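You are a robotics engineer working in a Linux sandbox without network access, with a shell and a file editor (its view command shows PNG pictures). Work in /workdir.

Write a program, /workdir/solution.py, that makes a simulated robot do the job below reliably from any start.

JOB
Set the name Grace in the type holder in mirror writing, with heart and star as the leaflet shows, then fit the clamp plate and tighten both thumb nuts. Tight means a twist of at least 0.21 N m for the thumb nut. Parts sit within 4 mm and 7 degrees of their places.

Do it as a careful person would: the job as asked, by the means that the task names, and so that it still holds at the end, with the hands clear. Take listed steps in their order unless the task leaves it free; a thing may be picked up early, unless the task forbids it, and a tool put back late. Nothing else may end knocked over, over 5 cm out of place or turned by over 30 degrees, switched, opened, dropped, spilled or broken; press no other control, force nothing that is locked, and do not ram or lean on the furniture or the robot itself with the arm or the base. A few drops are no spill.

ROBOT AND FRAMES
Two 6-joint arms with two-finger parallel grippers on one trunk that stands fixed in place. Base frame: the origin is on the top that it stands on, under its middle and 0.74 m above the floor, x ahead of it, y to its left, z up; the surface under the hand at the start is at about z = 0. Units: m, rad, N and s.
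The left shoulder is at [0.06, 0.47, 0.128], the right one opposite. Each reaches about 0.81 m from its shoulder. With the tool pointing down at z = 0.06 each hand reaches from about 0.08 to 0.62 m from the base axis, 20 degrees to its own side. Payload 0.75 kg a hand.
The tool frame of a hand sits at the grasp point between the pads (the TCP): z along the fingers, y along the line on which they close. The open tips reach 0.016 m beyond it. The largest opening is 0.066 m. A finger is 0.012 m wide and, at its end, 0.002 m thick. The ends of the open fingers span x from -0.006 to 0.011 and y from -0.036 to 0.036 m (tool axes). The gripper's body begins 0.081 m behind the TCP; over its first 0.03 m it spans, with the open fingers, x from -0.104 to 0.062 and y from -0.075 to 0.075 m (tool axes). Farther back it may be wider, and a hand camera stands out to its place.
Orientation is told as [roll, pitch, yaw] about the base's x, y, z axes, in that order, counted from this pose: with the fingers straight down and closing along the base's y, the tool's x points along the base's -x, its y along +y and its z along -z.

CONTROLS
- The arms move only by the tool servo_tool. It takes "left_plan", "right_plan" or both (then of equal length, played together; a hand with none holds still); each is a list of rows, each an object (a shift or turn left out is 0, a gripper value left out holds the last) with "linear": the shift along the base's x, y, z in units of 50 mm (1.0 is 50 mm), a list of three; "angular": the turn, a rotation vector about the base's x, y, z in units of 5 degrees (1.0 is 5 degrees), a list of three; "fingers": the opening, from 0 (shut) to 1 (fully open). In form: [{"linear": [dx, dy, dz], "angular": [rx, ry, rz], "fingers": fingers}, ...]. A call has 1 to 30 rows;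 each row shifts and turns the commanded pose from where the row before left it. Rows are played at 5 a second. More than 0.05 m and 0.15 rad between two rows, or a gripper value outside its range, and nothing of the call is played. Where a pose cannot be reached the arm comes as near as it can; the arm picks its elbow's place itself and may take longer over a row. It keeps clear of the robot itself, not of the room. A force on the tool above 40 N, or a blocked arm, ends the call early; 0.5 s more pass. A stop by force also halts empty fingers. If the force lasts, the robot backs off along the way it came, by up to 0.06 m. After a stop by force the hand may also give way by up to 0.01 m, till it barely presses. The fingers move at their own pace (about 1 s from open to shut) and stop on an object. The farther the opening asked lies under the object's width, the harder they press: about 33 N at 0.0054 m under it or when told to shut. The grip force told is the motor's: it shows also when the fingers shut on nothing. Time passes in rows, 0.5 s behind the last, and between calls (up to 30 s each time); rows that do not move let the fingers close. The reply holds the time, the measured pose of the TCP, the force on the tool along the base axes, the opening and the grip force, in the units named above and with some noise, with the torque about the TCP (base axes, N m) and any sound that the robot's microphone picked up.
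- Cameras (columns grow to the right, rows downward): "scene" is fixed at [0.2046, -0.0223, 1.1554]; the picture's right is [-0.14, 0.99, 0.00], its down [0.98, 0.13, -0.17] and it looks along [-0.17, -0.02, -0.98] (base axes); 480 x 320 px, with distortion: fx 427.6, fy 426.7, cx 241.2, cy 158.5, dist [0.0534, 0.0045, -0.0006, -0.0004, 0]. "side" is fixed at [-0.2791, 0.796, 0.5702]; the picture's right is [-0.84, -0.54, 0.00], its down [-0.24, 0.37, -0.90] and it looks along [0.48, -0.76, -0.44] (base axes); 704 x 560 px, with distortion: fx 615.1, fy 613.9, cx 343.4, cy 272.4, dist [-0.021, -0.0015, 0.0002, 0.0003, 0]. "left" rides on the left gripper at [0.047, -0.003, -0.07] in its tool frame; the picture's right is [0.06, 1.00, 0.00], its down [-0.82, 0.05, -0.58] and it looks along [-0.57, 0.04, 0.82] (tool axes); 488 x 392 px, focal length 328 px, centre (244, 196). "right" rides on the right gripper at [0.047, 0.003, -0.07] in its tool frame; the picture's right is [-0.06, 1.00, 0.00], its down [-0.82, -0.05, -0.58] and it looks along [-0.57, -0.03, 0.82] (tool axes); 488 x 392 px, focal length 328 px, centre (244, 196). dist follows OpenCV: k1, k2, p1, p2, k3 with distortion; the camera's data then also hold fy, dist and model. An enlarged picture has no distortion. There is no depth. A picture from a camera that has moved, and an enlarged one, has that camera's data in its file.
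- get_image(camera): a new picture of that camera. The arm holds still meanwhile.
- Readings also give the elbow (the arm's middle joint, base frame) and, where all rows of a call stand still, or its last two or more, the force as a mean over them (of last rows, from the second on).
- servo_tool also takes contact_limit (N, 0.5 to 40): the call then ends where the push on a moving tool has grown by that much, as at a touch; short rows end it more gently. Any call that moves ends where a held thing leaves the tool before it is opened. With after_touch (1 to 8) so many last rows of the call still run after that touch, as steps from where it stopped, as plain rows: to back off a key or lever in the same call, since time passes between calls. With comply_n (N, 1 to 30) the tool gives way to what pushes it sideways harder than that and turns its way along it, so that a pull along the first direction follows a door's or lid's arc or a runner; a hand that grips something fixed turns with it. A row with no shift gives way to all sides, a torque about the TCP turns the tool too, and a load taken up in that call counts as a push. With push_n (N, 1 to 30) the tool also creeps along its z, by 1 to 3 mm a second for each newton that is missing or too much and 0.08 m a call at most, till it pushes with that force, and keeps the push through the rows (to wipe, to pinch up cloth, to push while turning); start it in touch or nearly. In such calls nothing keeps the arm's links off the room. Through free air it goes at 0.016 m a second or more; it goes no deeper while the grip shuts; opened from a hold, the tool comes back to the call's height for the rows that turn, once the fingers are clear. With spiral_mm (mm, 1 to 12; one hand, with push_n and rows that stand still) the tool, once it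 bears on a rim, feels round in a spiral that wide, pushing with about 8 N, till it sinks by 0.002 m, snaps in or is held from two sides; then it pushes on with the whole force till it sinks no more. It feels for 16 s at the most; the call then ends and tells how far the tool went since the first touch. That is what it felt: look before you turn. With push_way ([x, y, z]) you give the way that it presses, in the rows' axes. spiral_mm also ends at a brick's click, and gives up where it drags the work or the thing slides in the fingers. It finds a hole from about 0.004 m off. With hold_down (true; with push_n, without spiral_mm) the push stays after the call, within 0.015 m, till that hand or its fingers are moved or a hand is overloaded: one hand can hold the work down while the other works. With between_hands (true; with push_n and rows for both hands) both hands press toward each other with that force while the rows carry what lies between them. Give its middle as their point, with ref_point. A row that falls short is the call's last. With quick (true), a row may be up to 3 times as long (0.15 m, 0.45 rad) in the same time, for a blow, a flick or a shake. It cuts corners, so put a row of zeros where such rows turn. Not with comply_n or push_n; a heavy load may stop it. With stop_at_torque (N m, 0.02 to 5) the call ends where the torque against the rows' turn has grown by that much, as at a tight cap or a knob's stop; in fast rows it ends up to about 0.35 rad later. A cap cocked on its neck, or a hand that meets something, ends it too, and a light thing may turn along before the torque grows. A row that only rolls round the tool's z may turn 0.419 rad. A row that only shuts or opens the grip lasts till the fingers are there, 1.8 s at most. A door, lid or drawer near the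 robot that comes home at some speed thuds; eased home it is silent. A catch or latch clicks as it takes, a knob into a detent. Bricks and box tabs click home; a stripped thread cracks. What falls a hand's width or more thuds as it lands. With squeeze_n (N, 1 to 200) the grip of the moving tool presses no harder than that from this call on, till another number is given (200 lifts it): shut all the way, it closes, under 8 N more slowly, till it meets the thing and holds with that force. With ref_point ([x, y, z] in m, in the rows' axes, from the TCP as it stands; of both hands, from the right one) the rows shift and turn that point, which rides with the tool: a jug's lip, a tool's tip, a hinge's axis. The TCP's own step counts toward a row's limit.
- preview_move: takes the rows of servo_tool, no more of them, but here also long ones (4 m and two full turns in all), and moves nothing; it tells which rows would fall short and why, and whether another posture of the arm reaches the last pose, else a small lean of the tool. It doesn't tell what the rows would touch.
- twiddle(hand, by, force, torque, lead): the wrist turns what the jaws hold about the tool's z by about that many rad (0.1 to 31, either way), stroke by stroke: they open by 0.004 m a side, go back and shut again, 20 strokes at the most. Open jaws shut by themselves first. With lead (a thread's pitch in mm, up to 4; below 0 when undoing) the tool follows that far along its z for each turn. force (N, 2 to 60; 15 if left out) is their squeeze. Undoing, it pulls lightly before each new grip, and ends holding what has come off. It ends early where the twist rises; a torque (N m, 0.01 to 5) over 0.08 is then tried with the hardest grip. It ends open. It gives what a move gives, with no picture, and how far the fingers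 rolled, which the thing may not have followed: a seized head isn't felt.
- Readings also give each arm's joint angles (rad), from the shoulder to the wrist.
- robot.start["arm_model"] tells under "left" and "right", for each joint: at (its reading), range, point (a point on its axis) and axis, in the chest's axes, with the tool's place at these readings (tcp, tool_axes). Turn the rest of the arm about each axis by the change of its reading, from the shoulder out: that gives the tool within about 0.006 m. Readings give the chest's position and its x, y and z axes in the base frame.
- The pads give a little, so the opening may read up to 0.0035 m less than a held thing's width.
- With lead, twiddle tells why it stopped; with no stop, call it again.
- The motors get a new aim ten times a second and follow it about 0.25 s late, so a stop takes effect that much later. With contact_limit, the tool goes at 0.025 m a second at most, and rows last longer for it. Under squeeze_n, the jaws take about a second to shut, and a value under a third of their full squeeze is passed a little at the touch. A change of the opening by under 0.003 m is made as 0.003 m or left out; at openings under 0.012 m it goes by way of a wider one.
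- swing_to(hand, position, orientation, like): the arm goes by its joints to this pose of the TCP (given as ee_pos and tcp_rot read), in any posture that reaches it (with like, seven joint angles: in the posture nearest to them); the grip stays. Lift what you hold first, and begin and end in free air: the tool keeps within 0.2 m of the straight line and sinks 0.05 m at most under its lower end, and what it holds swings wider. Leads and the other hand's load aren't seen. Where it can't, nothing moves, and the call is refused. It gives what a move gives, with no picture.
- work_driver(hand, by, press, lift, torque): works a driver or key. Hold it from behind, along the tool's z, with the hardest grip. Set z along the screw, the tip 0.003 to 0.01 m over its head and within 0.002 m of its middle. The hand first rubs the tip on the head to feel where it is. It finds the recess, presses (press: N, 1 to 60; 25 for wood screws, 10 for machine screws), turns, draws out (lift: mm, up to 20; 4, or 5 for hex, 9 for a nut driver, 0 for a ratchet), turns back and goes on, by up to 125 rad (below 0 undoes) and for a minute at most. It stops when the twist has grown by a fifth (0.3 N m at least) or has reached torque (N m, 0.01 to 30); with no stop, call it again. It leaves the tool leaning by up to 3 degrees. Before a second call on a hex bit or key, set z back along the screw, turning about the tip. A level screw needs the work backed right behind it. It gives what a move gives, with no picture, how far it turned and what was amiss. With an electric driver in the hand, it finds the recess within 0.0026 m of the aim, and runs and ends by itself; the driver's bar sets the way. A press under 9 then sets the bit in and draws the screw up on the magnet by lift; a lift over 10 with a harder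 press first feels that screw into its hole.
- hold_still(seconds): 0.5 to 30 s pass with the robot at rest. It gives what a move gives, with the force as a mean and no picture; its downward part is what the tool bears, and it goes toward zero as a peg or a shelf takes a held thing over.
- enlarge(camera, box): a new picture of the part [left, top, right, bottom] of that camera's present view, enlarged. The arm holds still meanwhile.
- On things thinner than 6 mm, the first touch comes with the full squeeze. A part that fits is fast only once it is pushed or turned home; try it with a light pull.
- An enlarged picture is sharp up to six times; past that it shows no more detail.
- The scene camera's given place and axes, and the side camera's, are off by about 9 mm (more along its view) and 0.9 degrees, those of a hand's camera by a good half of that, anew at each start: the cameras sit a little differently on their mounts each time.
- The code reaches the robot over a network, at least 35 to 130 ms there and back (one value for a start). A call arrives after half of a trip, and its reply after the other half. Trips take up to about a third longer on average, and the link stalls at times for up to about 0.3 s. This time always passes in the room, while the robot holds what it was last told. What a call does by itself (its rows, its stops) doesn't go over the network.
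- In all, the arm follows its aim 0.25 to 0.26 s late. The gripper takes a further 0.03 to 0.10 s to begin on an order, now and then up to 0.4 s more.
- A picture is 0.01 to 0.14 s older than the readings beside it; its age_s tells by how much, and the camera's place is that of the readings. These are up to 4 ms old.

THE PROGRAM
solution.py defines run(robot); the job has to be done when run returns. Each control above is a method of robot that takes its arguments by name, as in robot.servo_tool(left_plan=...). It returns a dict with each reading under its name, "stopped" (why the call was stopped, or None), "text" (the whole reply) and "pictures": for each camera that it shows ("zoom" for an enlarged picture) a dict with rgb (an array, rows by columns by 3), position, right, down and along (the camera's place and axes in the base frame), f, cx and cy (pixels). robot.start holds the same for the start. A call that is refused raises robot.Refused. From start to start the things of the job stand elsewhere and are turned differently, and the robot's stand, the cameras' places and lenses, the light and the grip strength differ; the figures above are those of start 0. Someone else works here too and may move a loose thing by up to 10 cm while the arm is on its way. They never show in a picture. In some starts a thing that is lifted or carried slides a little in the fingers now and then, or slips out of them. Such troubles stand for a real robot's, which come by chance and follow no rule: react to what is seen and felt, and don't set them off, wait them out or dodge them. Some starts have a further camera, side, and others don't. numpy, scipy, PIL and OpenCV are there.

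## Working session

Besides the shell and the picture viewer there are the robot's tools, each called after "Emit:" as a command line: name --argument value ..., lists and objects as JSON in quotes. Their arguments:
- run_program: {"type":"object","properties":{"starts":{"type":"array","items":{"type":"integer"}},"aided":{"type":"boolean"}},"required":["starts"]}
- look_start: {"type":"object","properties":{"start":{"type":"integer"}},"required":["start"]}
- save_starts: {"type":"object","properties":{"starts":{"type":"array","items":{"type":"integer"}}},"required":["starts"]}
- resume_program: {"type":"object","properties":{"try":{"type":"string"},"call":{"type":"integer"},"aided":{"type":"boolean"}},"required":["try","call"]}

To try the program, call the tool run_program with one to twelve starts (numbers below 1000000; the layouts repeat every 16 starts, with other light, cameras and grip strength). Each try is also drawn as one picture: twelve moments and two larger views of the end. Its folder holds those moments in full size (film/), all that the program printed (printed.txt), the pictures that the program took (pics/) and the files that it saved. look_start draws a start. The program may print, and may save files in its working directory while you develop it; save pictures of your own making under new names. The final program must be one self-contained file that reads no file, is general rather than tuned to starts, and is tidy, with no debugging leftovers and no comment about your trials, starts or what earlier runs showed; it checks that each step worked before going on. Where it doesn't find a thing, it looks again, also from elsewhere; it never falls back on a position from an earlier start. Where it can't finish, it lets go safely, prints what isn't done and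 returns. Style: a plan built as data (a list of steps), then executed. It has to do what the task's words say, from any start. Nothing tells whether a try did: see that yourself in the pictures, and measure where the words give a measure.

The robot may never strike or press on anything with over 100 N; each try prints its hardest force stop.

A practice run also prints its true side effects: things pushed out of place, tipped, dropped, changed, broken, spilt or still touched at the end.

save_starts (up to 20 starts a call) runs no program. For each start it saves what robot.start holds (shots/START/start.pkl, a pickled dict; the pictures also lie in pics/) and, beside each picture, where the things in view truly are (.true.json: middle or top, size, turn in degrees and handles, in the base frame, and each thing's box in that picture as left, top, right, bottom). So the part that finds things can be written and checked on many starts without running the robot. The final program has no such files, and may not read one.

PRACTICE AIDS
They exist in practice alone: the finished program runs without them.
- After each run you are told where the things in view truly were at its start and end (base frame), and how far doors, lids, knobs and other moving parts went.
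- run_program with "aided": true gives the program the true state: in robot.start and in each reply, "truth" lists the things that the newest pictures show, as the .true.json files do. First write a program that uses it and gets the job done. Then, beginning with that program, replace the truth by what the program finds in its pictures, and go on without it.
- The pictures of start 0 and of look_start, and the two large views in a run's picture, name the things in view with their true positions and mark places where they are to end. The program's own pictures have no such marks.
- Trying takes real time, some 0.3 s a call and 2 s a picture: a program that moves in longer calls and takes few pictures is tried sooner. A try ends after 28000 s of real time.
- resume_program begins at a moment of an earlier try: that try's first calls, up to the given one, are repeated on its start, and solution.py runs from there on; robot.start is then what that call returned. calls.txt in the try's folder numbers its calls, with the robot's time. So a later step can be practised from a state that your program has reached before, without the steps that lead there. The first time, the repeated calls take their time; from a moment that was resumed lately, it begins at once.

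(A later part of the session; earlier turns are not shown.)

```bash
cd /workdir && cat src/70_survey.py
```

```text
# ------------------------------------------------------------------ finding things on the table

CHART, CHART_SIZE = shift(0.2, 0, 24 * MM), (280, 420)
COARSE, FINE = 3 * MM, 0.75 * MM

# How things look from above: each area has its colour, its outline and the outline of what is left out of it.
SKETCHES = {
    "holder": [("red", oblong(70 * MM, 14 * MM) + (195 * MM, 0), None),
               ("teal", oblong(250 * MM, 68 * MM), oblong(*HOLDER_SIZE))],
    "plate": [("blue", oblong(*PLATE_SIZE), oblong(*PLATE_WINDOW)),
              ("not blue", oblong(120 * MM, 12 * MM), None),
              ("not blue", oblong(250 * MM, 62 * MM), oblong(*PLATE_SIZE))],
    "nut": [("black", ring(12 * MM), None), ("ground", ring(25 * MM), ring(18 * MM)),
            ("not black", ring(22 * MM), ring(17 * MM))],
    "type": [("not ground", ring(9 * MM), None), ("ground", ring(31 * MM), ring(23 * MM))],
    "fallen type": [("brass", ring(9 * MM), None), ("not brass", ring(19 * MM), ring(15 * MM))],
    "fallen nut": [("black", ring(6 * MM), None), ("not black", ring(21 * MM), ring(16 * MM))],
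}
# Glyphs that any bright spot resembles have to match this well.
PLAIN_GLYPHS = {"heart": 0.77, "star": 0.75}


def enlargements(robot, camera, whole, pose):
    """Enlarged pictures that together show what the whole view, from this pose, holds of the working area."""
    size = np.array(whole.clear.shape[::-1])
    count = math.ceil(np.clip(pose[2, 3] / whole.focal / FINE, 3, 5))
    x, y = np.meshgrid(*(np.linspace(-0.47, 0.47, 24) * cells * COARSE for cells in CHART_SIZE))
    pixels = whole.project(apply(invert(pose) @ CHART, np.dstack([x, y, 0 * x]).reshape(-1, 3)))
    for tile in np.unique(pixels[whole.shows(pixels)] * count // size, axis=0):
        corners = np.clip(np.array([tile, tile + 1]) * size / count + [[-2], [2]], 0, size)
        yield View(robot.enlarge(camera=camera, box=corners.round().astype(int).ravel().tolist())["pictures"]["zoom"])


def paint(size, grain, outer, inner=None):
    """A square mask of the area between two outlines."""
    mask = np.zeros((size, size), np.uint8)
    for outline, value in ((outer, 255), (inner, 0)):
        if outline is not None:
            cv2.fillPoly(mask, [np.round((outline / grain + (size - 1) / 2) * 16).astype(np.int32)], value, shift=4)
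    return mask.astype(np.float32) / 255


def face_of(name):
    """A type's top as a small picture: the bright glyph on its dark ground, with a grey margin."""
    outline, *holes = TYPES[name].loops
    ground, glyph = (paint(192, FINE / 6, shape) for shape in (oblong(TYPES[name].width - MM, TYPE_BODY - MM), outline))
    face = 0.45 * (1 - ground) + glyph - sum(paint(192, FINE / 6, hole) for hole in holes)
    return cv2.GaussianBlur(cv2.resize(face, (32, 32), interpolation=cv2.INTER_AREA), (0, 0), 0.7)


class Chart:
    """Pictures taken from one camera pose, laid flat on the table, with a map for each kind of colour."""

    def __init__(self, views, camera):
        self.eye, size = camera[:3, 3], tuple(round(cells * COARSE / FINE) for cells in CHART_SIZE)
        self.image = np.zeros((*size[::-1], 3), np.float32)
        for view in views:
            image, clear = view.flatten(invert(camera) @ CHART, size, FINE)
            self.image[clear] = image[clear]
        logs = np.log(cv2.resize(self.image, CHART_SIZE, interpolation=cv2.INTER_AREA) + 8)
        colours = np.dstack([logs[..., 0] - logs[..., 1], logs[..., 2] - logs[..., 1], logs.mean(2)])
        self.places = self.place_of(np.dstack(np.meshgrid(*map(np.arange, CHART_SIZE))))
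        shown = colours[..., 2] > math.log(9)
        middle = colours[shown & (self.places[..., 0] < 0.35)]
        red, blue, light = np.moveaxis(colours - np.median(middle[middle[:, 2] >= np.median(middle[:, 2])], axis=0), 2, 0)
        kinds = {"table": (abs(red) < 0.06) & (blue > -0.08) & (blue < 0.045) & (light > -0.75),
                 "wood": (red > 0.09) & (red < 0.3) & (blue < -0.08) & (blue > -0.36) & (light > -0.9),
                 "red": (red > 0.45) & (blue > -0.15), "teal": (red < -0.16) & (blue < -0.9 * red),
                 "blue": (blue - red > 0.3) & (blue > 0.2) & (blue > -0.9 * red),
                 "brass": (red > 0) & (blue < -0.55)}
        kinds["black"] = (light < -0.85) & (blue > -0.03) & ~kinds["teal"] & ~kinds["blue"]
        kinds["ground"] = kinds["table"] | kinds["wood"]
        kinds.update({"not " + kind: ~mask for kind, mask in kinds.items()})
        self.kinds = {kind: (mask & shown).astype(np.float32) for kind, mask in kinds.items()}
        self.holder = list(self.matches("holder", np.arange(180) * 2 * DEG, 0.2, 1))

    @staticmethod
    def place_of(cells):
        flat = (np.asarray(cells) - (np.array(CHART_SIZE) - 1) / 2) * COARSE
        return apply(CHART, np.insert(flat, 2, 0, axis=-1))

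    def share(self, kind, outer, inner, yaw=0.0):
        """For each cell, how much of this area round it has this kind of colour."""
        turned = [None if outline is None else outline @ spin(Z, -yaw)[:2, :2] for outline in (outer, inner)]
        mask = paint(2 * math.ceil(abs(turned[0]).max() / COARSE) + 1, COARSE, *turned)
        return cv2.filter2D(self.kinds[kind], -1, mask / mask.sum(), borderType=cv2.BORDER_CONSTANT)

    def matches(self, sketch, yaws, least, most):
        """Cell and yaw of the best matches with a sketch."""
        scores = np.array([np.prod([self.share(*area, yaw) for area in SKETCHES[sketch]], axis=0) for yaw in yaws])
        best = scores.max(0)
        for _ in range(most):
            _, score, _, (column, row) = cv2.minMaxLoc(best)
            if score < least:
                return
            cv2.circle(best, (column, row), 8, 0, -1)
            yield np.array([column, row]), yaws[scores[:, row, column].argmax()]

    def stand(self, cell, yaw, floor, height):
        """The pose of a thing whose top, at this height over its floor, shows in this cell."""
        ray = self.place_of(cell) - self.eye
        return level(self.eye + ray * (floor + height - self.eye[2]) / ray[2] - height * Z, yaw)

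    def floor_at(self, cell):
        column, row = np.round(cell).astype(int)
        return CASE_FLOOR * (self.share("wood", ring(28 * MM), ring(18 * MM))[row, column] > 0.4)

    def holders(self):
        return [self.stand(*match, HOLDER_LEVEL, -10 * MM) for match in self.holder]

    def plates(self):
        return [self.stand(*match, 8 * MM, PLATE_HEIGHT) for match in self.matches("plate", np.arange(90) * 2 * DEG, 0.35, 1)]

    def patches(self, sketch, least, most):
        """The places of small things that match a sketch."""
        return [self.stand(cell, 90 * DEG, self.floor_at(cell), 13 * MM) for cell, _ in self.matches(sketch, [0.0], least, most)]

    def types(self):
        """The pose of each type, told from the others by its glyph."""
        faces, bright, readings = {name: face_of(name) for name in TYPES}, self.image[..., :2].sum(2), []
        dither = np.indices((64, 64), np.float32).sum(0) % 2 * 10
        cells = [(cell, 0.7) for cell, _ in self.matches("type", [0.0], 0.3, 90)]
        cells += [(cell + spin(Z, yaw)[:2, :2] @ offset * MM / COARSE, 0.8) for cell, yaw in self.holder
                  for offset in product(range(-110, 111, 20), (-12, 12))]
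        for cell, least in cells:
            tries = []
            for yaw in np.arange(72) * 5 * DEG:
                turn = spin(Z, yaw)[:2, :2]
                corner = (cell + 0.5) * COARSE / FINE - 0.5 - turn @ (31.5, 31.5)
                patch = cv2.warpAffine(bright, np.c_[turn, corner], (64, 64), flags=cv2.WARP_INVERSE_MAP | cv2.INTER_LINEAR)
                for name, face in faces.items():
                    _, score, _, at = cv2.minMaxLoc(cv2.matchTemplate(patch + dither, face, cv2.TM_CCOEFF_NORMED))
                    margin = score - max(least, PLAIN_GLYPHS.get(name, 0))
                    tries.append((margin, name, yaw, cell + turn @ np.subtract(at, 16) * FINE / COARSE))
            readings.append(max(tries, key=lambda entry: entry[0]))
        self.readings = readings
        return {name: self.stand(cell, yaw, self.floor_at(cell), TYPE_HEIGHT)
                for margin, name, yaw, cell in sorted(readings, key=lambda entry: entry[0]) if margin > 0}

    def way_out(self, pose):
        """The direction in which most of the open ground near a thing lies."""
        offsets = (self.places - pose[:3, 3]) * (1, 1, 0)
        ground = self.kinds["wood" if abs(pose[2, 3] - CASE_FLOOR) < 3 * MM else "table"] > 0
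        return unit(offsets[ground & (np.linalg.norm(offsets, axis=2) < 55 * MM)].sum(0))

    def free_spot(self, shoulders, enough):
        """A place on the bare table that these arms reach well, with enough room if possible, and that room."""
        bare = cv2.medianBlur(self.kinds["table"].astype(np.uint8), 3)
        room = cv2.distanceTransform(bare, cv2.DIST_L2, 5) * COARSE
        from_trunk = np.linalg.norm(self.places[..., :2], axis=2) - 0.1
        stretch = np.max([np.linalg.norm(self.places - shoulder, axis=2) for shoulder in shoulders], axis=0)
        strain = 0.1 * abs(stretch - 0.36) + np.maximum(stretch - (REACH - 40 * MM), 0)
        merit = np.minimum(np.minimum(room, from_trunk), enough) - strain - (self.places[..., 0] < 0.1)
        row, column = np.unravel_index(merit.argmax(), merit.shape)
        return self.stand((column, row), -90 * DEG, 0, 0), room[row, column]
```

```bash
cd /workdir && sed -n 1,420p src/80_job.py
```

```text
# ------------------------------------------------------------------ handling things

ROW = ["star", "E", "C", "A", "R", "G", "heart"]
STUDS = {"far nut": -STUD_OFFSET, "near nut": STUD_OFFSET}
SHAPES = {**TYPES, "holder": HOLDER, "plate": PLATE, "stud": STUD, **dict.fromkeys(STUDS, NUT)}
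HALF_TURN = spin(Z, math.pi)
QUARTERS = [np.eye(4), HALF_TURN, spin(Z, 90 * DEG), spin(Z, -90 * DEG)]
TRAVEL_LEVEL, FIRM_TOUCH, CROWDED = 58 * MM, 13, 3

# How a thing is taken: its width and height, the fingers' opening, the height of their tips, the place of its middle
# along the tool's x, the turns about its own z at which it is the same to the fingers, and those of a grasp across it.
Grip = namedtuple("Grip", "width height opening tips ahead turns across", defaults=(MM, QUARTERS[:2], ()))
GRIPS = {
    **dict.fromkeys(TYPES, Grip(TYPE_BODY, TYPE_HEIGHT, 40 * MM, 11.5 * MM, across=QUARTERS[2:])),
    **dict.fromkeys(STUDS, Grip(2 * NUT_RADIUS, NUT_HEIGHT, 44 * MM, 3 * MM, 0.5 * MM,
                                [spin(Z, k * 20 * DEG) for k in range(18)])),
    "plate": Grip(PLATE_SIZE[1], PLATE_HEIGHT, 54 * MM, 0.5 * MM, 2 * MM),
}


def ways_to_lie(name):
    """The shape and the grip for each way in which a type or a nut may lie after a fall."""
    if name in STUDS:
        return {"rim": (fallen_nut(90 * DEG), GRIPS[name]._replace(height=2 * NUT_RADIUS, tips=8 * MM, turns=QUARTERS[:2])),
                "head": (fallen_nut(math.pi), GRIPS[name]._replace(tips=6 * MM))}
    shape, slope = TYPES[name], 10 * DEG
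    flat, sloping = ([base @ turn for turn in QUARTERS[2:]] for base in (shift(4.5 * MM), shift(6.5 * MM) @ spin(Y, -slope)))
    return {"side": (fallen_type(shape, 0, 90 * DEG), Grip(TYPE_FOOT, shape.width, 36 * MM, 7 * MM, across=flat)),
            "end": (fallen_type(shape, 90 * DEG, 90 * DEG + slope), Grip(TYPE_HEIGHT, 25 * MM, 36 * MM, 9 * MM, across=sloping)),
            "head": (fallen_type(shape, 90 * DEG, math.pi), Grip(TYPE_FOOT, TYPE_HEIGHT, 38 * MM, 9 * MM, across=QUARTERS[2:]))}


FALLEN = {name: {f"{name} on its {part}": way for part, way in ways_to_lie(name).items()} for name in (*TYPES, *STUDS)}
SHAPES.update({way: shape for ways in FALLEN.values() for way, (shape, _) in ways.items()})
GRIPS.update({way: grip for ways in FALLEN.values() for way, (_, grip) in ways.items()})
# To stand a thing up, the hand takes it leaning by the first angle and turns it by the second.
LEAN, TIP = -42 * DEG, 82 * DEG

# Where the table is looked at from: a camera, and the bearing of the arms, counted toward the middle.
OUTLOOKS = [("scene", -45), ("scene", -80), ("right", 20), ("right", 60), ("right", 100), ("left", 50), ("left", 90)]


def grasp_of(name, lean=0.0):
    """The tool's pose in the frame of a thing that it takes, leaning about the line on which the fingers close."""
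    grip = GRIPS[name]
    middle = shift(z=(grip.tips + grip.height) / 2)
    upright = DOWN @ shift(x=-grip.ahead, z=-FINGER_TIP - grip.tips)
    return shift(13 * MM * lean, 0, 4 * MM * abs(lean)) @ middle @ spin(Y, lean) @ invert(middle) @ upright


def within(miss, xyz, rpy):
    return (abs(miss) <= np.sqrt(np.diag(spread(xyz, rpy)))).all()


class Hands:
    """Finds, takes, carries and puts down things. `known` are those whose place on the map is believed,
    `unsure` those of them that may have fallen over, `placed` those that are in the holder.
    `barren` are the places where a fallen thing was looked for in vain."""

    def __init__(self, robot):
        self.robot, self.world = robot, Map()
        self.arms = self.left, self.right = [Arm(robot, self.world, side) for side in ("left", "right")]
        self.world.enter(("scene", "mount"), spread(12, 0.9))
        self.known, self.unsure, self.placed, self.barren = set(), set(), [], []
        self.chart, self.room = None, 0.0

    # -------------------------------------------------------------- seeing

    def survey(self, *names):
        """Look over the table, from one place after another, till these things are known."""
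        for camera, bearing in OUTLOOKS:
            if self.known.issuperset(names):
                return
            for arm in self.arms:
                self.park(arm, bearing * DEG, 0.2)
            if camera == "scene":
                view = View(self.robot.get_image(camera=camera)["pictures"][camera])
                sight = Sight(view, camera, view.told, {"mount": np.eye(6)}, np.eye(4))
            else:
                arm = getattr(self, camera)
                if not arm.load:
                    arm.grip(FULL_OPENING)
                sight = arm.look()
            pose = self.world.camera(sight)
            self.take_in(Chart(enlargements(self.robot, camera, sight.view, pose), pose), sight)
        if not self.known.issuperset(names):
            raise Trouble("cannot find " + ", ".join(sorted(set(names) - self.known)))

    def take_in(self, chart, sight):
        """Enter in the map what the chart shows of the things that are not known."""
        poses = self.world.poses
        lost = (GRIPS.keys() & poses.keys()) - self.known

        def new_nuts(*sketch):
            return [nut for nut in chart.patches(*sketch)
                    if all(apart(nut, poses[name]) > 22 * MM for name in self.known & set(STUDS))]

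        found = {**chart.types(), **dict(zip(["holder"], chart.holders())), **dict(zip(["plate"], chart.plates())),
                 **dict(zip([name for name in STUDS if name not in self.known], new_nuts("nut", 0.52, 2)))}
        self.unsure |= lost & found.keys() & STUDS.keys()
        if sight.sensor == "scene":
            for name in lost & FALLEN.keys() - found.keys():
                patches = chart.patches("fallen type", 0.72, 2) if name in TYPES else new_nuts("fallen nut", 0.72, 5)
                if patches:
                    found[name] = min(patches, key=lambda patch: apart(patch, poses[name])
                                      + sum(apart(patch, place) < 25 * MM for place in self.barren))
                    self.unsure.add(name)
            found["spot"], self.room = chart.free_spot([arm.shoulder for arm in self.arms], 55 * MM)
            found["yard"], _ = chart.free_spot([self.left.shoulder], 150 * MM)
            self.chart, self.known = chart, self.known - {"spot", "yard"}
        for name in sorted(set(found) - self.known):
            pose, doubt = found[name], spread((0, 0, 5), (14, 3, 0)) if name == "plate" else spread((0, 0, 0.3), (0.1, 0.1, 0))
            if name in lost:
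                pose, doubt = self.raised(name, pose, chart.eye), 2 * doubt + spread((0, 0, 2), (3, 3, 0))
            self.world.sighted(name, sight, pose, doubt)
            self.known.add(name)

    def raised(self, name, pose, eye):
        """Where a thing is that seems to have this pose, if it lies on the holder or on the plate."""
        steps = np.outer(np.arange(40) * MM, (eye - pose[:3, 3]) / (eye - pose[:3, 3])[2])
        depths = [SHAPES[base].hides(self.world.poses[base], pose[:3, 3] + steps[1:], eye).sum()
                  for base in self.known & {"holder", "plate"} - {name}]
        return shift(*steps[max(depths, default=0)]) @ pose

    def screens(self, arm, sight, name):
        """The things that may hide part of the named one."""
        eye = invert(self.world.camera(sight))
        others = {other: eye @ self.world.poses[other] for other in ["holder"] + self.placed}
        if arm.load:
            others[arm.load] = invert(arm.mount) @ arm.hold
        return [(SHAPES[other], pose) for other, pose in others.items() if other != name]

    def see(self, arm, sight, name):
        """Find the thing in this picture and enter that in the map. Tells whether it was there."""
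        guess, doubt, _ = self.world.expect(name, sight)
        screens = self.screens(arm, sight, name)
        found = locate(SHAPES[name], sight.view, guess, doubt, screens)
        if found.share < SHAPES[name].enough or found.count < 20:
            return False
        if name in TYPES and name not in self.placed:
            if any(fit(other, sight.view, guess, doubt, screens, start=found.pose).share > found.share + 0.04
                   for other in TYPES.values()):
                return False
        self.world.learn(name, sight, found)
        return True

    def see_load(self, arm, sight):
        """Find how the load sits between the fingers. Tells whether it is there."""
        guess, axes, best = invert(arm.mount) @ arm.hold, np.kron(np.eye(2), arm.hold[:3, :3]), None
        for slack in (0.4, 2.5):
            doubt = axes.T @ spread(np.multiply((1, 0.5, 1), slack), (1, 2 * slack + 1, slack + 1)) @ axes
            found = locate(SHAPES[arm.load], sight.view, guess, doubt, self.screens(arm, sight, arm.load))
            best = found if best is None or found.share > best.share + 0.1 else best
            if best.share > 0.8:
                break
        if best.share < SHAPES[arm.load].enough:
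            return False
        arm.hold = arm.mount @ best.pose
        return True

    def watch(self, arm, marks):
        """Take a picture and find the load and the marks in it. At least one of the marks has to show."""
        sight = arm.look()
        if arm.load and not self.see_load(arm, sight):
            raise Trouble(f"{arm.load} is not seen in the hand")
        for slack in (0, 3):
            self.world.loosen((arm.side, "local"), spread(slack, slack / 6))
            if any([self.see(arm, sight, name) for name in marks]) or not marks:
                return
        if marks[0] not in self.placed:
            self.known.discard(marks[0])
        raise Trouble(f"{marks[0]} is not where it was")

    # -------------------------------------------------------------- moving

    def route(self, arm, pose):
        """The way to a pose of the tool: up, inward, round the shoulder, outward and down."""
        hanging = abs(arm.hold[2, 3]) + 0.1 * SHAPES[arm.load].radius if arm.load else FINGER_TIP
        start, end = (arm.polar(shift(z=max(0, TRAVEL_LEVEL + hanging - at[2, 3])) @ at) for at in (arm.pose, pose))
        trunk = arm.polar(np.eye(4))[1]
        crossing = (start[1] - trunk) * (end[1] - trunk) < 0
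        between = []
        if crossing or abs(end[1] - start[1]) > 25 * DEG:
            radius = np.clip(min(start[0], end[0]), 0.2, 0.27 if crossing else REACH)
            between = [np.r_[radius, at[1], max(start[2], end[2]), at[3:]] for at in (start, end)]
        return [arm.from_polar(polar) for polar in (start, *between, end)] + [pose]

    def travel(self, arm, pose, opening=None):
        arm.move(*self.route(arm, pose), opening=opening)

    def park(self, arm, bearing=50 * DEG, height=0.12):
        """Draw the hand in to its shoulder, at a bearing that is counted toward the middle."""
        inward = -np.sign(arm.shoulder[1])
        pose = arm.from_polar(np.array([0.21, inward * bearing, height, 0, 0, 0]))
        if apart(pose, arm.pose) > 20 * MM:
            self.travel(arm, pose)

    def go(self, arm, anchor, goal, marks, **options):
        """Move the load, or the empty tool, to a pose in the anchor's frame, and look. Gives the miss."""
        arm.move(self.world.poses[anchor] @ goal @ invert(arm.hold), **{"pace": SLOW, **options})
        self.watch(arm, marks)
        return gap(goal, invert(self.world.poses[anchor]) @ arm.pose @ arm.hold)

    def steer(self, arm, anchor, goal, marks, xyz, rpy):
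        """Go there and correct, till the miss is within so many millimetres and degrees or hardly more."""
        sag = arm.sag
        for tries in range(7):
            miss = self.go(arm, anchor, goal, marks)
            if within(miss / (1 + 0.25 * tries), xyz, rpy):
                return
            if np.linalg.norm(miss[:3]) > 2.5 * MM and (arm.force > FIRM_TOUCH or tries > 3):
                break
        arm.sag = sag
        raise (Blocked if miss[2] > 2.5 * MM else Trouble)(f"the {arm.side} hand does not come to rest over {anchor}")

    def reaches(self, arm, pose):
        return arm.reaches(*self.route(arm, pose @ shift(z=-60 * MM)), pose)

    # -------------------------------------------------------------- taking and putting down

    def crowding(self, name, grasp):
        """How many points of the open fingers would meet other things."""
        poses = self.world.poses
        fingers = apply(poses[name] @ grasp, finger_shape(GRIPS[name].opening + 3 * MM).points)
        return sum(SHAPES[other].hides(poses[other], fingers, poses[name][:3, 3] + Z).sum()
                   for other in self.known & SHAPES.keys() - {name})

    def choose(self, arm, name, turns, leans):
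        """The grasp that is in reach, leaves the fingers room and is easiest on the wrist; None without any."""
        pose, grip = self.world.poses[name], GRIPS[name]
        least = min(self.crowding(name, turn @ grasp_of(name)) for turn in (*grip.turns, *grip.across))
        easy = -np.sign(arm.shoulder[1]) * 45 * DEG * (arm.polar(pose)[0] > 0.24)
        for lean in leans:
            grasps = [turn @ grasp_of(name, lean * DEG) for turn in turns]
            grasps = [grasp for grasp in grasps if self.crowding(name, grasp) <= max(least, CROWDED)]
            for grasp in sorted(grasps, key=lambda grasp: abs(arm.polar(pose @ grasp)[5] - easy))[:9]:
                if self.reaches(arm, pose @ grasp):
                    return grasp
        return None

    def approach(self, arm, name, grasp):
        """Bring the open fingers round a thing, with the tool at `grasp` in its frame. Tells whether they had room."""
        world, grip = self.world, GRIPS[name]
        clear = grip.height - grip.tips + 5 * MM
        looks = [(20 * MM, 110 * MM)] * (arm.doubt(name, world.poses[name] @ grasp) > 8 * MM) + [(0, 45 * MM)]
        for back, height in looks:
            self.travel(arm, world.poses[name] @ grasp @ shift(back, 0, -clear - height), grip.opening)
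            self.watch(arm, [name])
        if self.crowding(name, grasp) > CROWDED:
            return False
        if name == "plate":
            self.steer(arm, name, grasp @ shift(z=-clear), [name], (2, 2, 3), 2)
            for opening in (grip.opening, grip.width + 3 * MM):
                arm.grip(opening)
                overhang = abs(world.poses[name][2, 1]) * (opening - grip.width + 3 * MM) / 2
                self.go(arm, name, grasp @ shift(z=0.5 * MM - overhang), [name], pace=SLOW / 2, touching=True)
            return True
        with suppress(Blocked):
            self.steer(arm, name, grasp @ shift(z=-clear), [name], (2, 2, 3), 2)
            self.steer(arm, name, grasp, [name], 1.2, 1.5)
            return True
        return False

    def drag(self, arm, name):
        """Draw a thing toward open ground, with the shut fingers pressed on its top."""
        pose = self.world.poses[name]
        top = level(apply(pose, GRIPS[name].height * Z), yaw_of(arm.pose @ DOWN)) @ DOWN @ shift(-3 * MM, 0, -FINGER_TIP)
        arm.move(shift(z=30 * MM) @ top, pace=2 * SLOW)
        arm.grip(0)
        arm.move(shift(z=8 * MM) @ top, pace=SLOW)
        for place in (0 * Z, 25 * MM * self.chart.way_out(pose)):
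            arm.move(shift(*place - 5 * MM * Z) @ top, pace=SLOW / 2, touching=True)
        arm.move(shift(z=30 * MM) @ arm.pose, pace=SLOW)
        self.known -= {name.split(" on its ")[0], name}

    def close_on(self, arm, name):
        """Shut the fingers. Tells whether they stopped at the thing; if not, they open again."""
        arm.grip(0)
        held = GRIPS[name].width / 2 < arm.opening < GRIPS[name].width + 1.5 * MM
        if not held:
            arm.grip(GRIPS[name].opening)
        return held

    def pick(self, arm, name, turns, leans=(0,)):
        """Take a thing in one of these ways. Tells whether any of them was in reach."""
        grasp = self.choose(arm, name, turns, leans)
        if grasp is None:
            return False
        if not self.approach(arm, name, grasp):
            self.drag(arm, name)
            raise Trouble(f"the fingers had no room round {name}")
        hold = invert(arm.pose) @ self.world.poses[name]
        if not self.close_on(arm, name):
            raise Trouble(f"the fingers did not close on {name}")
        arm.load, arm.hold = name, shift(y=invert(grasp)[1, 3] - hold[1, 3]) @ hold
        arm.move(shift(z=10 * MM) @ arm.pose, pace=SLOW)
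        self.watch(arm, [])
        return True

    def take(self, name):
        """Take a thing in the plainest way that either arm manages. Gives that arm."""
        for turns, leans, arm in product((GRIPS[name].turns, GRIPS[name].across), ((0,), (20, -20)), self.arms):
            if self.pick(arm, name, turns, leans):
                return arm
        self.known.discard(name)
        raise Trouble(f"{name} is out of reach")

    def release(self, arm, pose, doubt):
        """Let go of the load, which is then expected at this pose, and lift the hand."""
        name = arm.load
        arm.grip(GRIPS[name].width + 11 * MM)
        arm.load, arm.hold = None, np.eye(4)
        self.world.put(name, pose, doubt)
        arm.move(shift(z=30 * MM) @ arm.pose, pace=2 * SLOW)

    def put_down(self, arm, place="spot", ways=None):
        """Set the load on a free place, in the first of these ways that is in reach, and draw the hand back."""
        name = arm.load
        if self.room < SHAPES[name].radius + 5 * MM:
            raise Trouble(f"there is no room to put {name} down")
        goals = [self.world.poses[place] @ way for way in ways or GRIPS[name].turns]
        goal = next((goal for goal in goals if self.reaches(arm, goal @ invert(arm.hold))), goals[0])
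        self.travel(arm, shift(z=12 * MM) @ goal @ invert(arm.hold))
        self.see_load(arm, arm.look())
        for depth in np.array([3, 7, 11]) * MM:
            arm.move(shift(z=-depth) @ goal @ invert(arm.hold), pace=SLOW, touching=True)
            x, y, z = gap(goal, arm.pose @ arm.hold)[:3]
            if z > 2.5 * MM - depth:
                break
        self.release(arm, shift(x, y) @ goal, spread((3, 3, 0.2), (0.1, 0.1, 3)))
        self.park(arm)

    def inspect(self, name):
        """See from two sides how a thing lies. Enters that in the map and gives its name."""
        world, sights = self.world, []
        arm = min(self.arms, key=lambda arm: arm.polar(world.poses[name])[0])
        radius, bearing, height = arm.polar(world.poses[name])[:3]
        for yaw in (-55 * DEG, 55 * DEG):
            above = arm.from_polar(np.array([radius, bearing, height + 75 * MM, 0, 0, yaw]))
            self.travel(arm, above @ shift(25 * MM), FULL_OPENING)
            sights.append(arm.look())
        self.park(arm)

        def trial(way, turn):
            pose, share = world.poses[name] @ turn, 0.0
            for sight, doubt in zip(sights, (world.expect(name, sights[0])[1] + spread((5, 5, 0), (0, 0, 18)), spread(2.5, 3))):
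                camera = world.camera(sight)
                found = locate(SHAPES[way], sight.view, invert(camera) @ pose, doubt, self.screens(arm, sight, name))
                pose, share = camera @ found.pose, share + found.share / 2
            return share, way, pose

        share, way, pose = max((trial(*each) for each in product((name, *FALLEN[name]), QUARTERS)), key=lambda each: each[0])
        self.known.discard(name)
        self.unsure.discard(name)
        if share < 0.55:
            self.barren.append(world.poses[name])
            raise Trouble(f"it is not clear how {name} lies")
        world.put(way, pose, spread((3, 3, 1.5), 2))
        return way

    def stand_up(self, name):
        """If a thing has fallen over, take it one stage nearer to standing: the right hand brings it to the free spot,
        the left one carries it to the yard, where the hand has room to lean, and tips it there toward its foot."""
        way = self.inspect(name)
        if way == name:
            self.known.add(name)
            return
        if self.take(way) is self.right:
            self.put_down(self.right)
        else:
            arm, yard, tips = self.left, self.world.poses["yard"], GRIPS[way].tips
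            leaning = shift(2 * MM, 0, tips + MM) @ spin(Y, LEAN) @ shift(z=-tips)
            yaws = [spin(Z, arm.polar(yard)[1] - yaw_of(yard) + yaw * DEG) for yaw in (90, -90, 45, -45, 0)]
            self.put_down(arm, "yard", [yaw for yaw in yaws if self.reaches(arm, yard @ yaw @ leaning @ grasp_of(way))])
            if self.pick(arm, way, [leaning]):
                self.put_down(arm, "yard", [yaw @ tipped(SHAPES[way].points, TIP) for yaw in yaws])
        middle = apply(self.world.poses[way] @ SHAPES[way].rest, GRIPS[name].height / 2 * Z)
        self.world.put(name, level(middle * (1, 1, 0), yaw_of(self.world.poses[way])), spread((3, 3, 1), (2, 2, 0)))
        self.known.add(name)
        self.unsure.add(name)

    def fetch(self, name):
        """Get a thing into the right hand, held as it is to be fitted. What that hand cannot take so
        goes to the free spot first."""
        fitting = [HALF_TURN] if name in TYPES else GRIPS[name].turns, (0, -20, 20) if name == "plate" else (0,)
        if self.right.load == name:
            return
        for arm in self.arms:
            if arm.load:
                self.put_down(arm)
        self.survey(name, "holder", "spot")
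        for _ in range(5):
            if name in self.unsure:
                self.stand_up(name)
        if name in self.unsure:
            raise Trouble(f"{name} does not stand up")
        self.park(self.left)
        if not self.pick(self.right, name, *fitting):
            self.park(self.right)
            self.put_down(self.take(name))
            if not self.pick(self.right, name, *fitting):
                self.known.discard("spot")
                raise Trouble(f"{name} is out of reach where it was put")

    def recover(self):
        """After trouble: lift the hands and find out what they still hold. What is held awry is put down."""
        for arm in self.arms:
            name = arm.load
            if name and arm.opening < GRIPS[name].width / 2:
                self.world.poses[name], arm.load, arm.hold = arm.pose @ arm.hold, None, np.eye(4)
            if not arm.load:
                arm.grip(max(arm.opening, 40 * MM))
            arm.move(shift(z=np.clip(0.09 - arm.pose[2, 3], 0, 30 * MM)) @ arm.pose, pace=2 * SLOW)
            if arm.load and not self.see_load(arm, arm.look()):
                self.put_down(arm)
            if not arm.load:
                self.known.discard(name)
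```

```bash
cd /workdir && sed -n 420,650p src/80_job.py
```

```text
# ------------------------------------------------------------------ the job

# Where a part is aimed at one try after another, in parts of its play.
NUDGES = [(0, 0), (0, 0), (1, 0), (-1, 0), (0, -1), (0, 1), (0, 0), (1, -1), (-1, 1), (-1, -1), (1, 1), (0, 0)]

# The fingertips' height over the holder while they turn a nut, one stroke, and the part of it by which the hand
# is already turned when it sets a nut on its stud, so that the camera has the row in view.
TURNING_LEVEL, STROKE, ASKEW = 10.5 * MM, 160 * DEG, 90 * DEG
THREAD_START, PITCH = 11.7 * MM, MM
SNUG, TIGHT = 0.1, 0.31


class Job(Hands):
    def prepare(self, _):
        for bearing in (-45, -70, -20):
            for arm in self.arms:
                self.park(arm, bearing * DEG, 0.2)
            if all([arm.calibrate() for arm in self.arms]):
                return
        raise Trouble("the hand cameras do not show the fingers")

    def in_holder(self, name):
        return invert(self.world.poses["holder"]) @ self.world.poses[name]

    def facing(self, goal):
        """The goal for the load, turned so that the camera is on the side of the handle."""
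        arm = self.right
        return max((goal @ turn for turn in GRIPS[arm.load].turns), key=lambda pose: (pose @ invert(arm.hold))[0, 0])

    def hover(self, goal, marks):
        """Carry the load to a pose over the holder, and look."""
        self.survey("holder")
        self.travel(self.right, self.world.poses["holder"] @ goal @ invert(self.right.hold))
        self.watch(self.right, marks)

    def enter(self, entry, marks, play, depths):
        """Lower the load from the pose at which it meets its rim or stud to one depth after another.
        Where it is held up, the next try allows for how far it drifted aside."""
        arm, drift = self.right, np.zeros(2)
        for nudge in NUDGES:
            aim = shift(*np.multiply(nudge, play) * MM - drift) @ entry
            self.steer(arm, "holder", shift(z=2 * MM) @ aim, marks, (*np.maximum(play, 0.6), 1.2), (1.5, 1.5, 0.8))
            for depth in np.multiply(depths, MM):
                miss = self.go(arm, "holder", shift(z=-depth) @ aim, marks, pace=SLOW / 2, touching=True)
                if miss[2] > 0.58 * depth:
                    break
            else:
                return
            drift = (drift + np.clip(miss[:2], -MM, MM)) / 2
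        raise Trouble(f"{arm.load} does not go in")

    def check(self, name, goal, marks, xyz, rpy):
        """See that a part that was let go of sits where it should."""
        self.watch(self.right, marks)
        self.watch(self.right, [name])
        if not within(gap(goal, self.in_holder(name)), xyz, rpy):
            raise Trouble(f"{name} does not sit right")
        self.placed.append(name)

    def set_type(self, name):
        """Lower a type into the slot and slide it up to the one before it."""
        arm, end = self.right, -SLOT_SIZE[0] / 2
        if self.placed:
            end = self.in_holder(self.placed[-1])[0, 3] + TYPES[self.placed[-1]].width / 2
        goal, marks = shift(end + TYPES[name].width / 2, 0, -SLOT_DEPTH), ["holder"] + self.placed[-2:]
        spare, play = {ROW[0]: (6 * MM, 2), ROW[-1]: (0.6 * MM, 0.5)}.get(name, (3 * MM, 1.2))
        entry = shift(spare, 0, SLOT_DEPTH) @ goal
        self.fetch(name)
        self.hover(shift(7 * MM, 0, 26 * MM) @ entry, marks)
        self.steer(arm, "holder", shift(6 * MM, 0, 21 * MM) @ entry, marks, (2, 3, 4), 2)
        self.steer(arm, "holder", shift(4 * MM, 0, 7 * MM) @ entry, marks, 2, 2)
        self.enter(entry, marks, (play, 0.4), (4.7, 9))
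        miss = self.go(arm, "holder", shift(-3 * MM, 1.5 * MM) @ goal, marks, pace=SLOW / 3, touching=True)
        pose = self.world.poses["holder"] @ shift(max(miss[0] - 3 * MM, 0), miss[1] + 1.5 * MM) @ goal
        self.release(arm, pose, spread((1.2, 0.7, 1), (0.6, 0.6, 1.5)))
        self.check(name, goal, marks, (2.5, 2, 3.5), 5)

    def measure_holder(self, _):
        """See the empty holder from the side, and from its handle as the hand will come to it."""
        self.survey("holder")
        self.measure_row(None)
        self.hover(shift(-40 * MM, 0, 75 * MM) @ HALF_TURN @ DOWN, ["holder"])

    def measure_row(self, _):
        """See from the side how the types stand between the slot's ends and the studs."""
        self.world.loosen("holder", spread((1.5, 0, 0.5), 0))
        for x in (-15 * MM, 15 * MM):
            self.hover(shift(x, 0, 120 * MM) @ spin(Z, 90 * DEG) @ DOWN, self.placed + ["holder"])

    def fit_plate(self, name):
        """Lower the plate over both studs and the types."""
        arm, marks = self.right, ROW[:5]
        self.fetch(name)
        goal = self.facing(np.eye(4))
        self.hover(shift(z=35 * MM) @ goal, marks)
        self.steer(arm, "holder", shift(z=STUD_HEIGHT + 6 * MM) @ goal, marks, 2, 1)
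        self.enter(shift(z=STUD_HEIGHT) @ goal, marks, (0.7, 0.6), (3.4,))
        for y in np.array([1.5, 1, 0, 2, -1]) * MM:
            if self.go(arm, "holder", shift(0, y, 7 * MM) @ goal, marks, pace=SLOW / 2, touching=True)[2] < 3 * MM:
                break
        else:
            raise Trouble("the plate does not go over the types")
        self.go(arm, "holder", shift(0, MM, MM) @ goal, marks, pace=SLOW / 2, touching=True)
        self.release(arm, self.world.poses["holder"] @ goal, spread((0.7, 0.7, 1.5), 0.7))
        self.check(name, goal, marks, (2.5, 2.5, 3.8), 2.5)

    def start_nut(self, name, marks):
        """Find the stud, set the nut on it and give it a first stroke."""
        arm, world = self.right, self.world
        self.fetch(name)
        askew = spin(Z, -ASKEW) @ self.facing(np.eye(4))
        aside = shift(STUDS[name], 12 * MM, STUD_HEIGHT + 20 * MM) @ askew
        self.hover(shift(z=10 * MM) @ aside, marks)
        world.put_on("holder", "stud", shift(STUDS[name]), spread((1.2, 0.8, 0.3), 0.1))
        self.steer(arm, "holder", aside, marks + ["stud"], 2, 2)
        entry = shift(*self.in_holder("stud")[:2, 3], STUD_HEIGHT) @ askew
        self.steer(arm, "holder", shift(z=7 * MM) @ entry, marks, 2, 2)
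        self.enter(entry, marks, (0.6, 0.6), (3.4, 7.3))
        arm.load, arm.hold = None, np.eye(4)
        world.put_on("holder", name, shift(z=THREAD_START - STUD_HEIGHT) @ entry, spread((0.5, 0.5, 1), 1))
        self.placed.append(name)
        self.stroke(name, marks, SNUG, ASKEW)

    def stroke(self, name, marks, torque, begun=0.0):
        """Turn the gripped nut, briskly while it runs free and in small steps once it bears, then open the fingers
        and turn them back. Tells whether the nut is down and has taken the torque."""
        arm, bears = self.right, False
        start = arm.aim[5] - begun
        arm.roll(8 * DEG)
        felt = [0.0] * 7 + [arm.torque]
        while arm.aim[5] < start + STROKE - DEG and not bears:
            if max(felt[-2:]) < SNUG:
                arm.roll(start + STROKE - arm.aim[5], stop_at_torque=SNUG)
                felt += [0.0, SNUG]
            else:
                arm.roll(np.clip((torque - arm.torque) / 0.02, 2, 8) * DEG)
                felt.append(arm.torque)
                bears = np.mean(felt[-3:]) >= torque or np.mean(felt[-8:]) >= 0.83 * torque
        cocked = bears and self.in_holder(name)[2, 3] > PLATE_HEIGHT + 3 * MM
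        if cocked:
            arm.roll(start - arm.aim[5] - 40 * DEG)
        turn = arm.aim[5] - start - begun
        self.world.poses[name] = self.world.poses[name] @ spin(Z, -turn) @ shift(z=-PITCH * turn / (2 * math.pi))
        self.world.loosen(name, spread(0.25, (0.2, 0.2, 5)))
        arm.grip(GRIPS[name].width + 11 * MM)
        sight = arm.look()
        for mark in marks:
            self.see(arm, sight, mark)
        arm.roll(start - arm.aim[5], quick=True)
        return bears and not cocked

    def turn_nut(self, name, torque):
        """Screw a nut down till it takes this torque."""
        arm, marks = self.right, (ROW[:2] if STUDS[name] < 0 else ROW[:-3:-1]) + ["plate"]
        grasp = shift(z=TURNING_LEVEL + FINGER_TIP) @ HALF_TURN @ DOWN
        if name not in self.placed:
            self.start_nut(name, marks)
        else:
            self.hover(shift(STUDS[name] + 40 * MM, 0, 40 * MM) @ grasp, marks)
            self.steer(arm, "holder", shift(STUDS[name], 0, 22 * MM) @ grasp, marks, (2, 2, 3), 2)
        for _ in range(24):
            axis = shift(*self.in_holder(name)[:2, 3]) @ grasp @ invert(arm.wrist)
            self.steer(arm, "holder", axis, marks + [name], (1.2, 1.2, 1.8), (1.2, 1.2, 5))
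            if not self.close_on(arm, name):
                self.placed.remove(name)
                self.known.discard(name)
                raise Trouble(f"{name} is not on its stud")
            if self.stroke(name, marks, torque):
                arm.move(shift(z=30 * MM) @ arm.pose, pace=2 * SLOW)
                return
        raise Trouble(f"{name} does not get tight")

    def screw_on(self, name):
        self.turn_nut(name, SNUG)

    def tighten(self, name):
        self.turn_nut(name, TIGHT)

    def leave(self, _):
        """Put down whatever is held and draw the hands back."""
        for arm in self.arms:
            if arm.load:
                self.put_down(arm)
            self.park(arm, height=0.2)


TRIES = 7
PLAN = [
    ("find the hand cameras' places", Job.prepare, None),
    ("measure the holder", Job.measure_holder, None),
    *((f"set the type {name}", Job.set_type, name) for name in ROW[:-1]),
    ("measure the gap that is left", Job.measure_row, None),
    (f"set the type {ROW[-1]}", Job.set_type, ROW[-1]),
    ("measure the row", Job.measure_row, None),
    ("fit the clamp plate", Job.fit_plate, "plate"),
    *((f"screw on the {name}", Job.screw_on, name) for name in STUDS),
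    *((f"tighten the {name}", Job.tighten, name) for name in STUDS),
]


def attempt(job, words, action, name):
    """Do one step, and try again after trouble. Tells whether it was done."""
    for tries in range(TRIES):
        try:
            if tries:
                job.recover()
            action(job, name)
            return True
        except (Trouble, job.robot.Refused) as trouble:
            print(f"{words}: {trouble}")
    return False


def run(robot):
    job, steps = Job(robot), list(PLAN)
    while steps and attempt(job, *steps[0]):
        steps.pop(0)
    if not attempt(job, "clear the hands", Job.leave, None):
        steps.append(("clear the hands",))
    print("Not done: " + "; ".join(step[0] for step in steps) if steps else "Done.")
```

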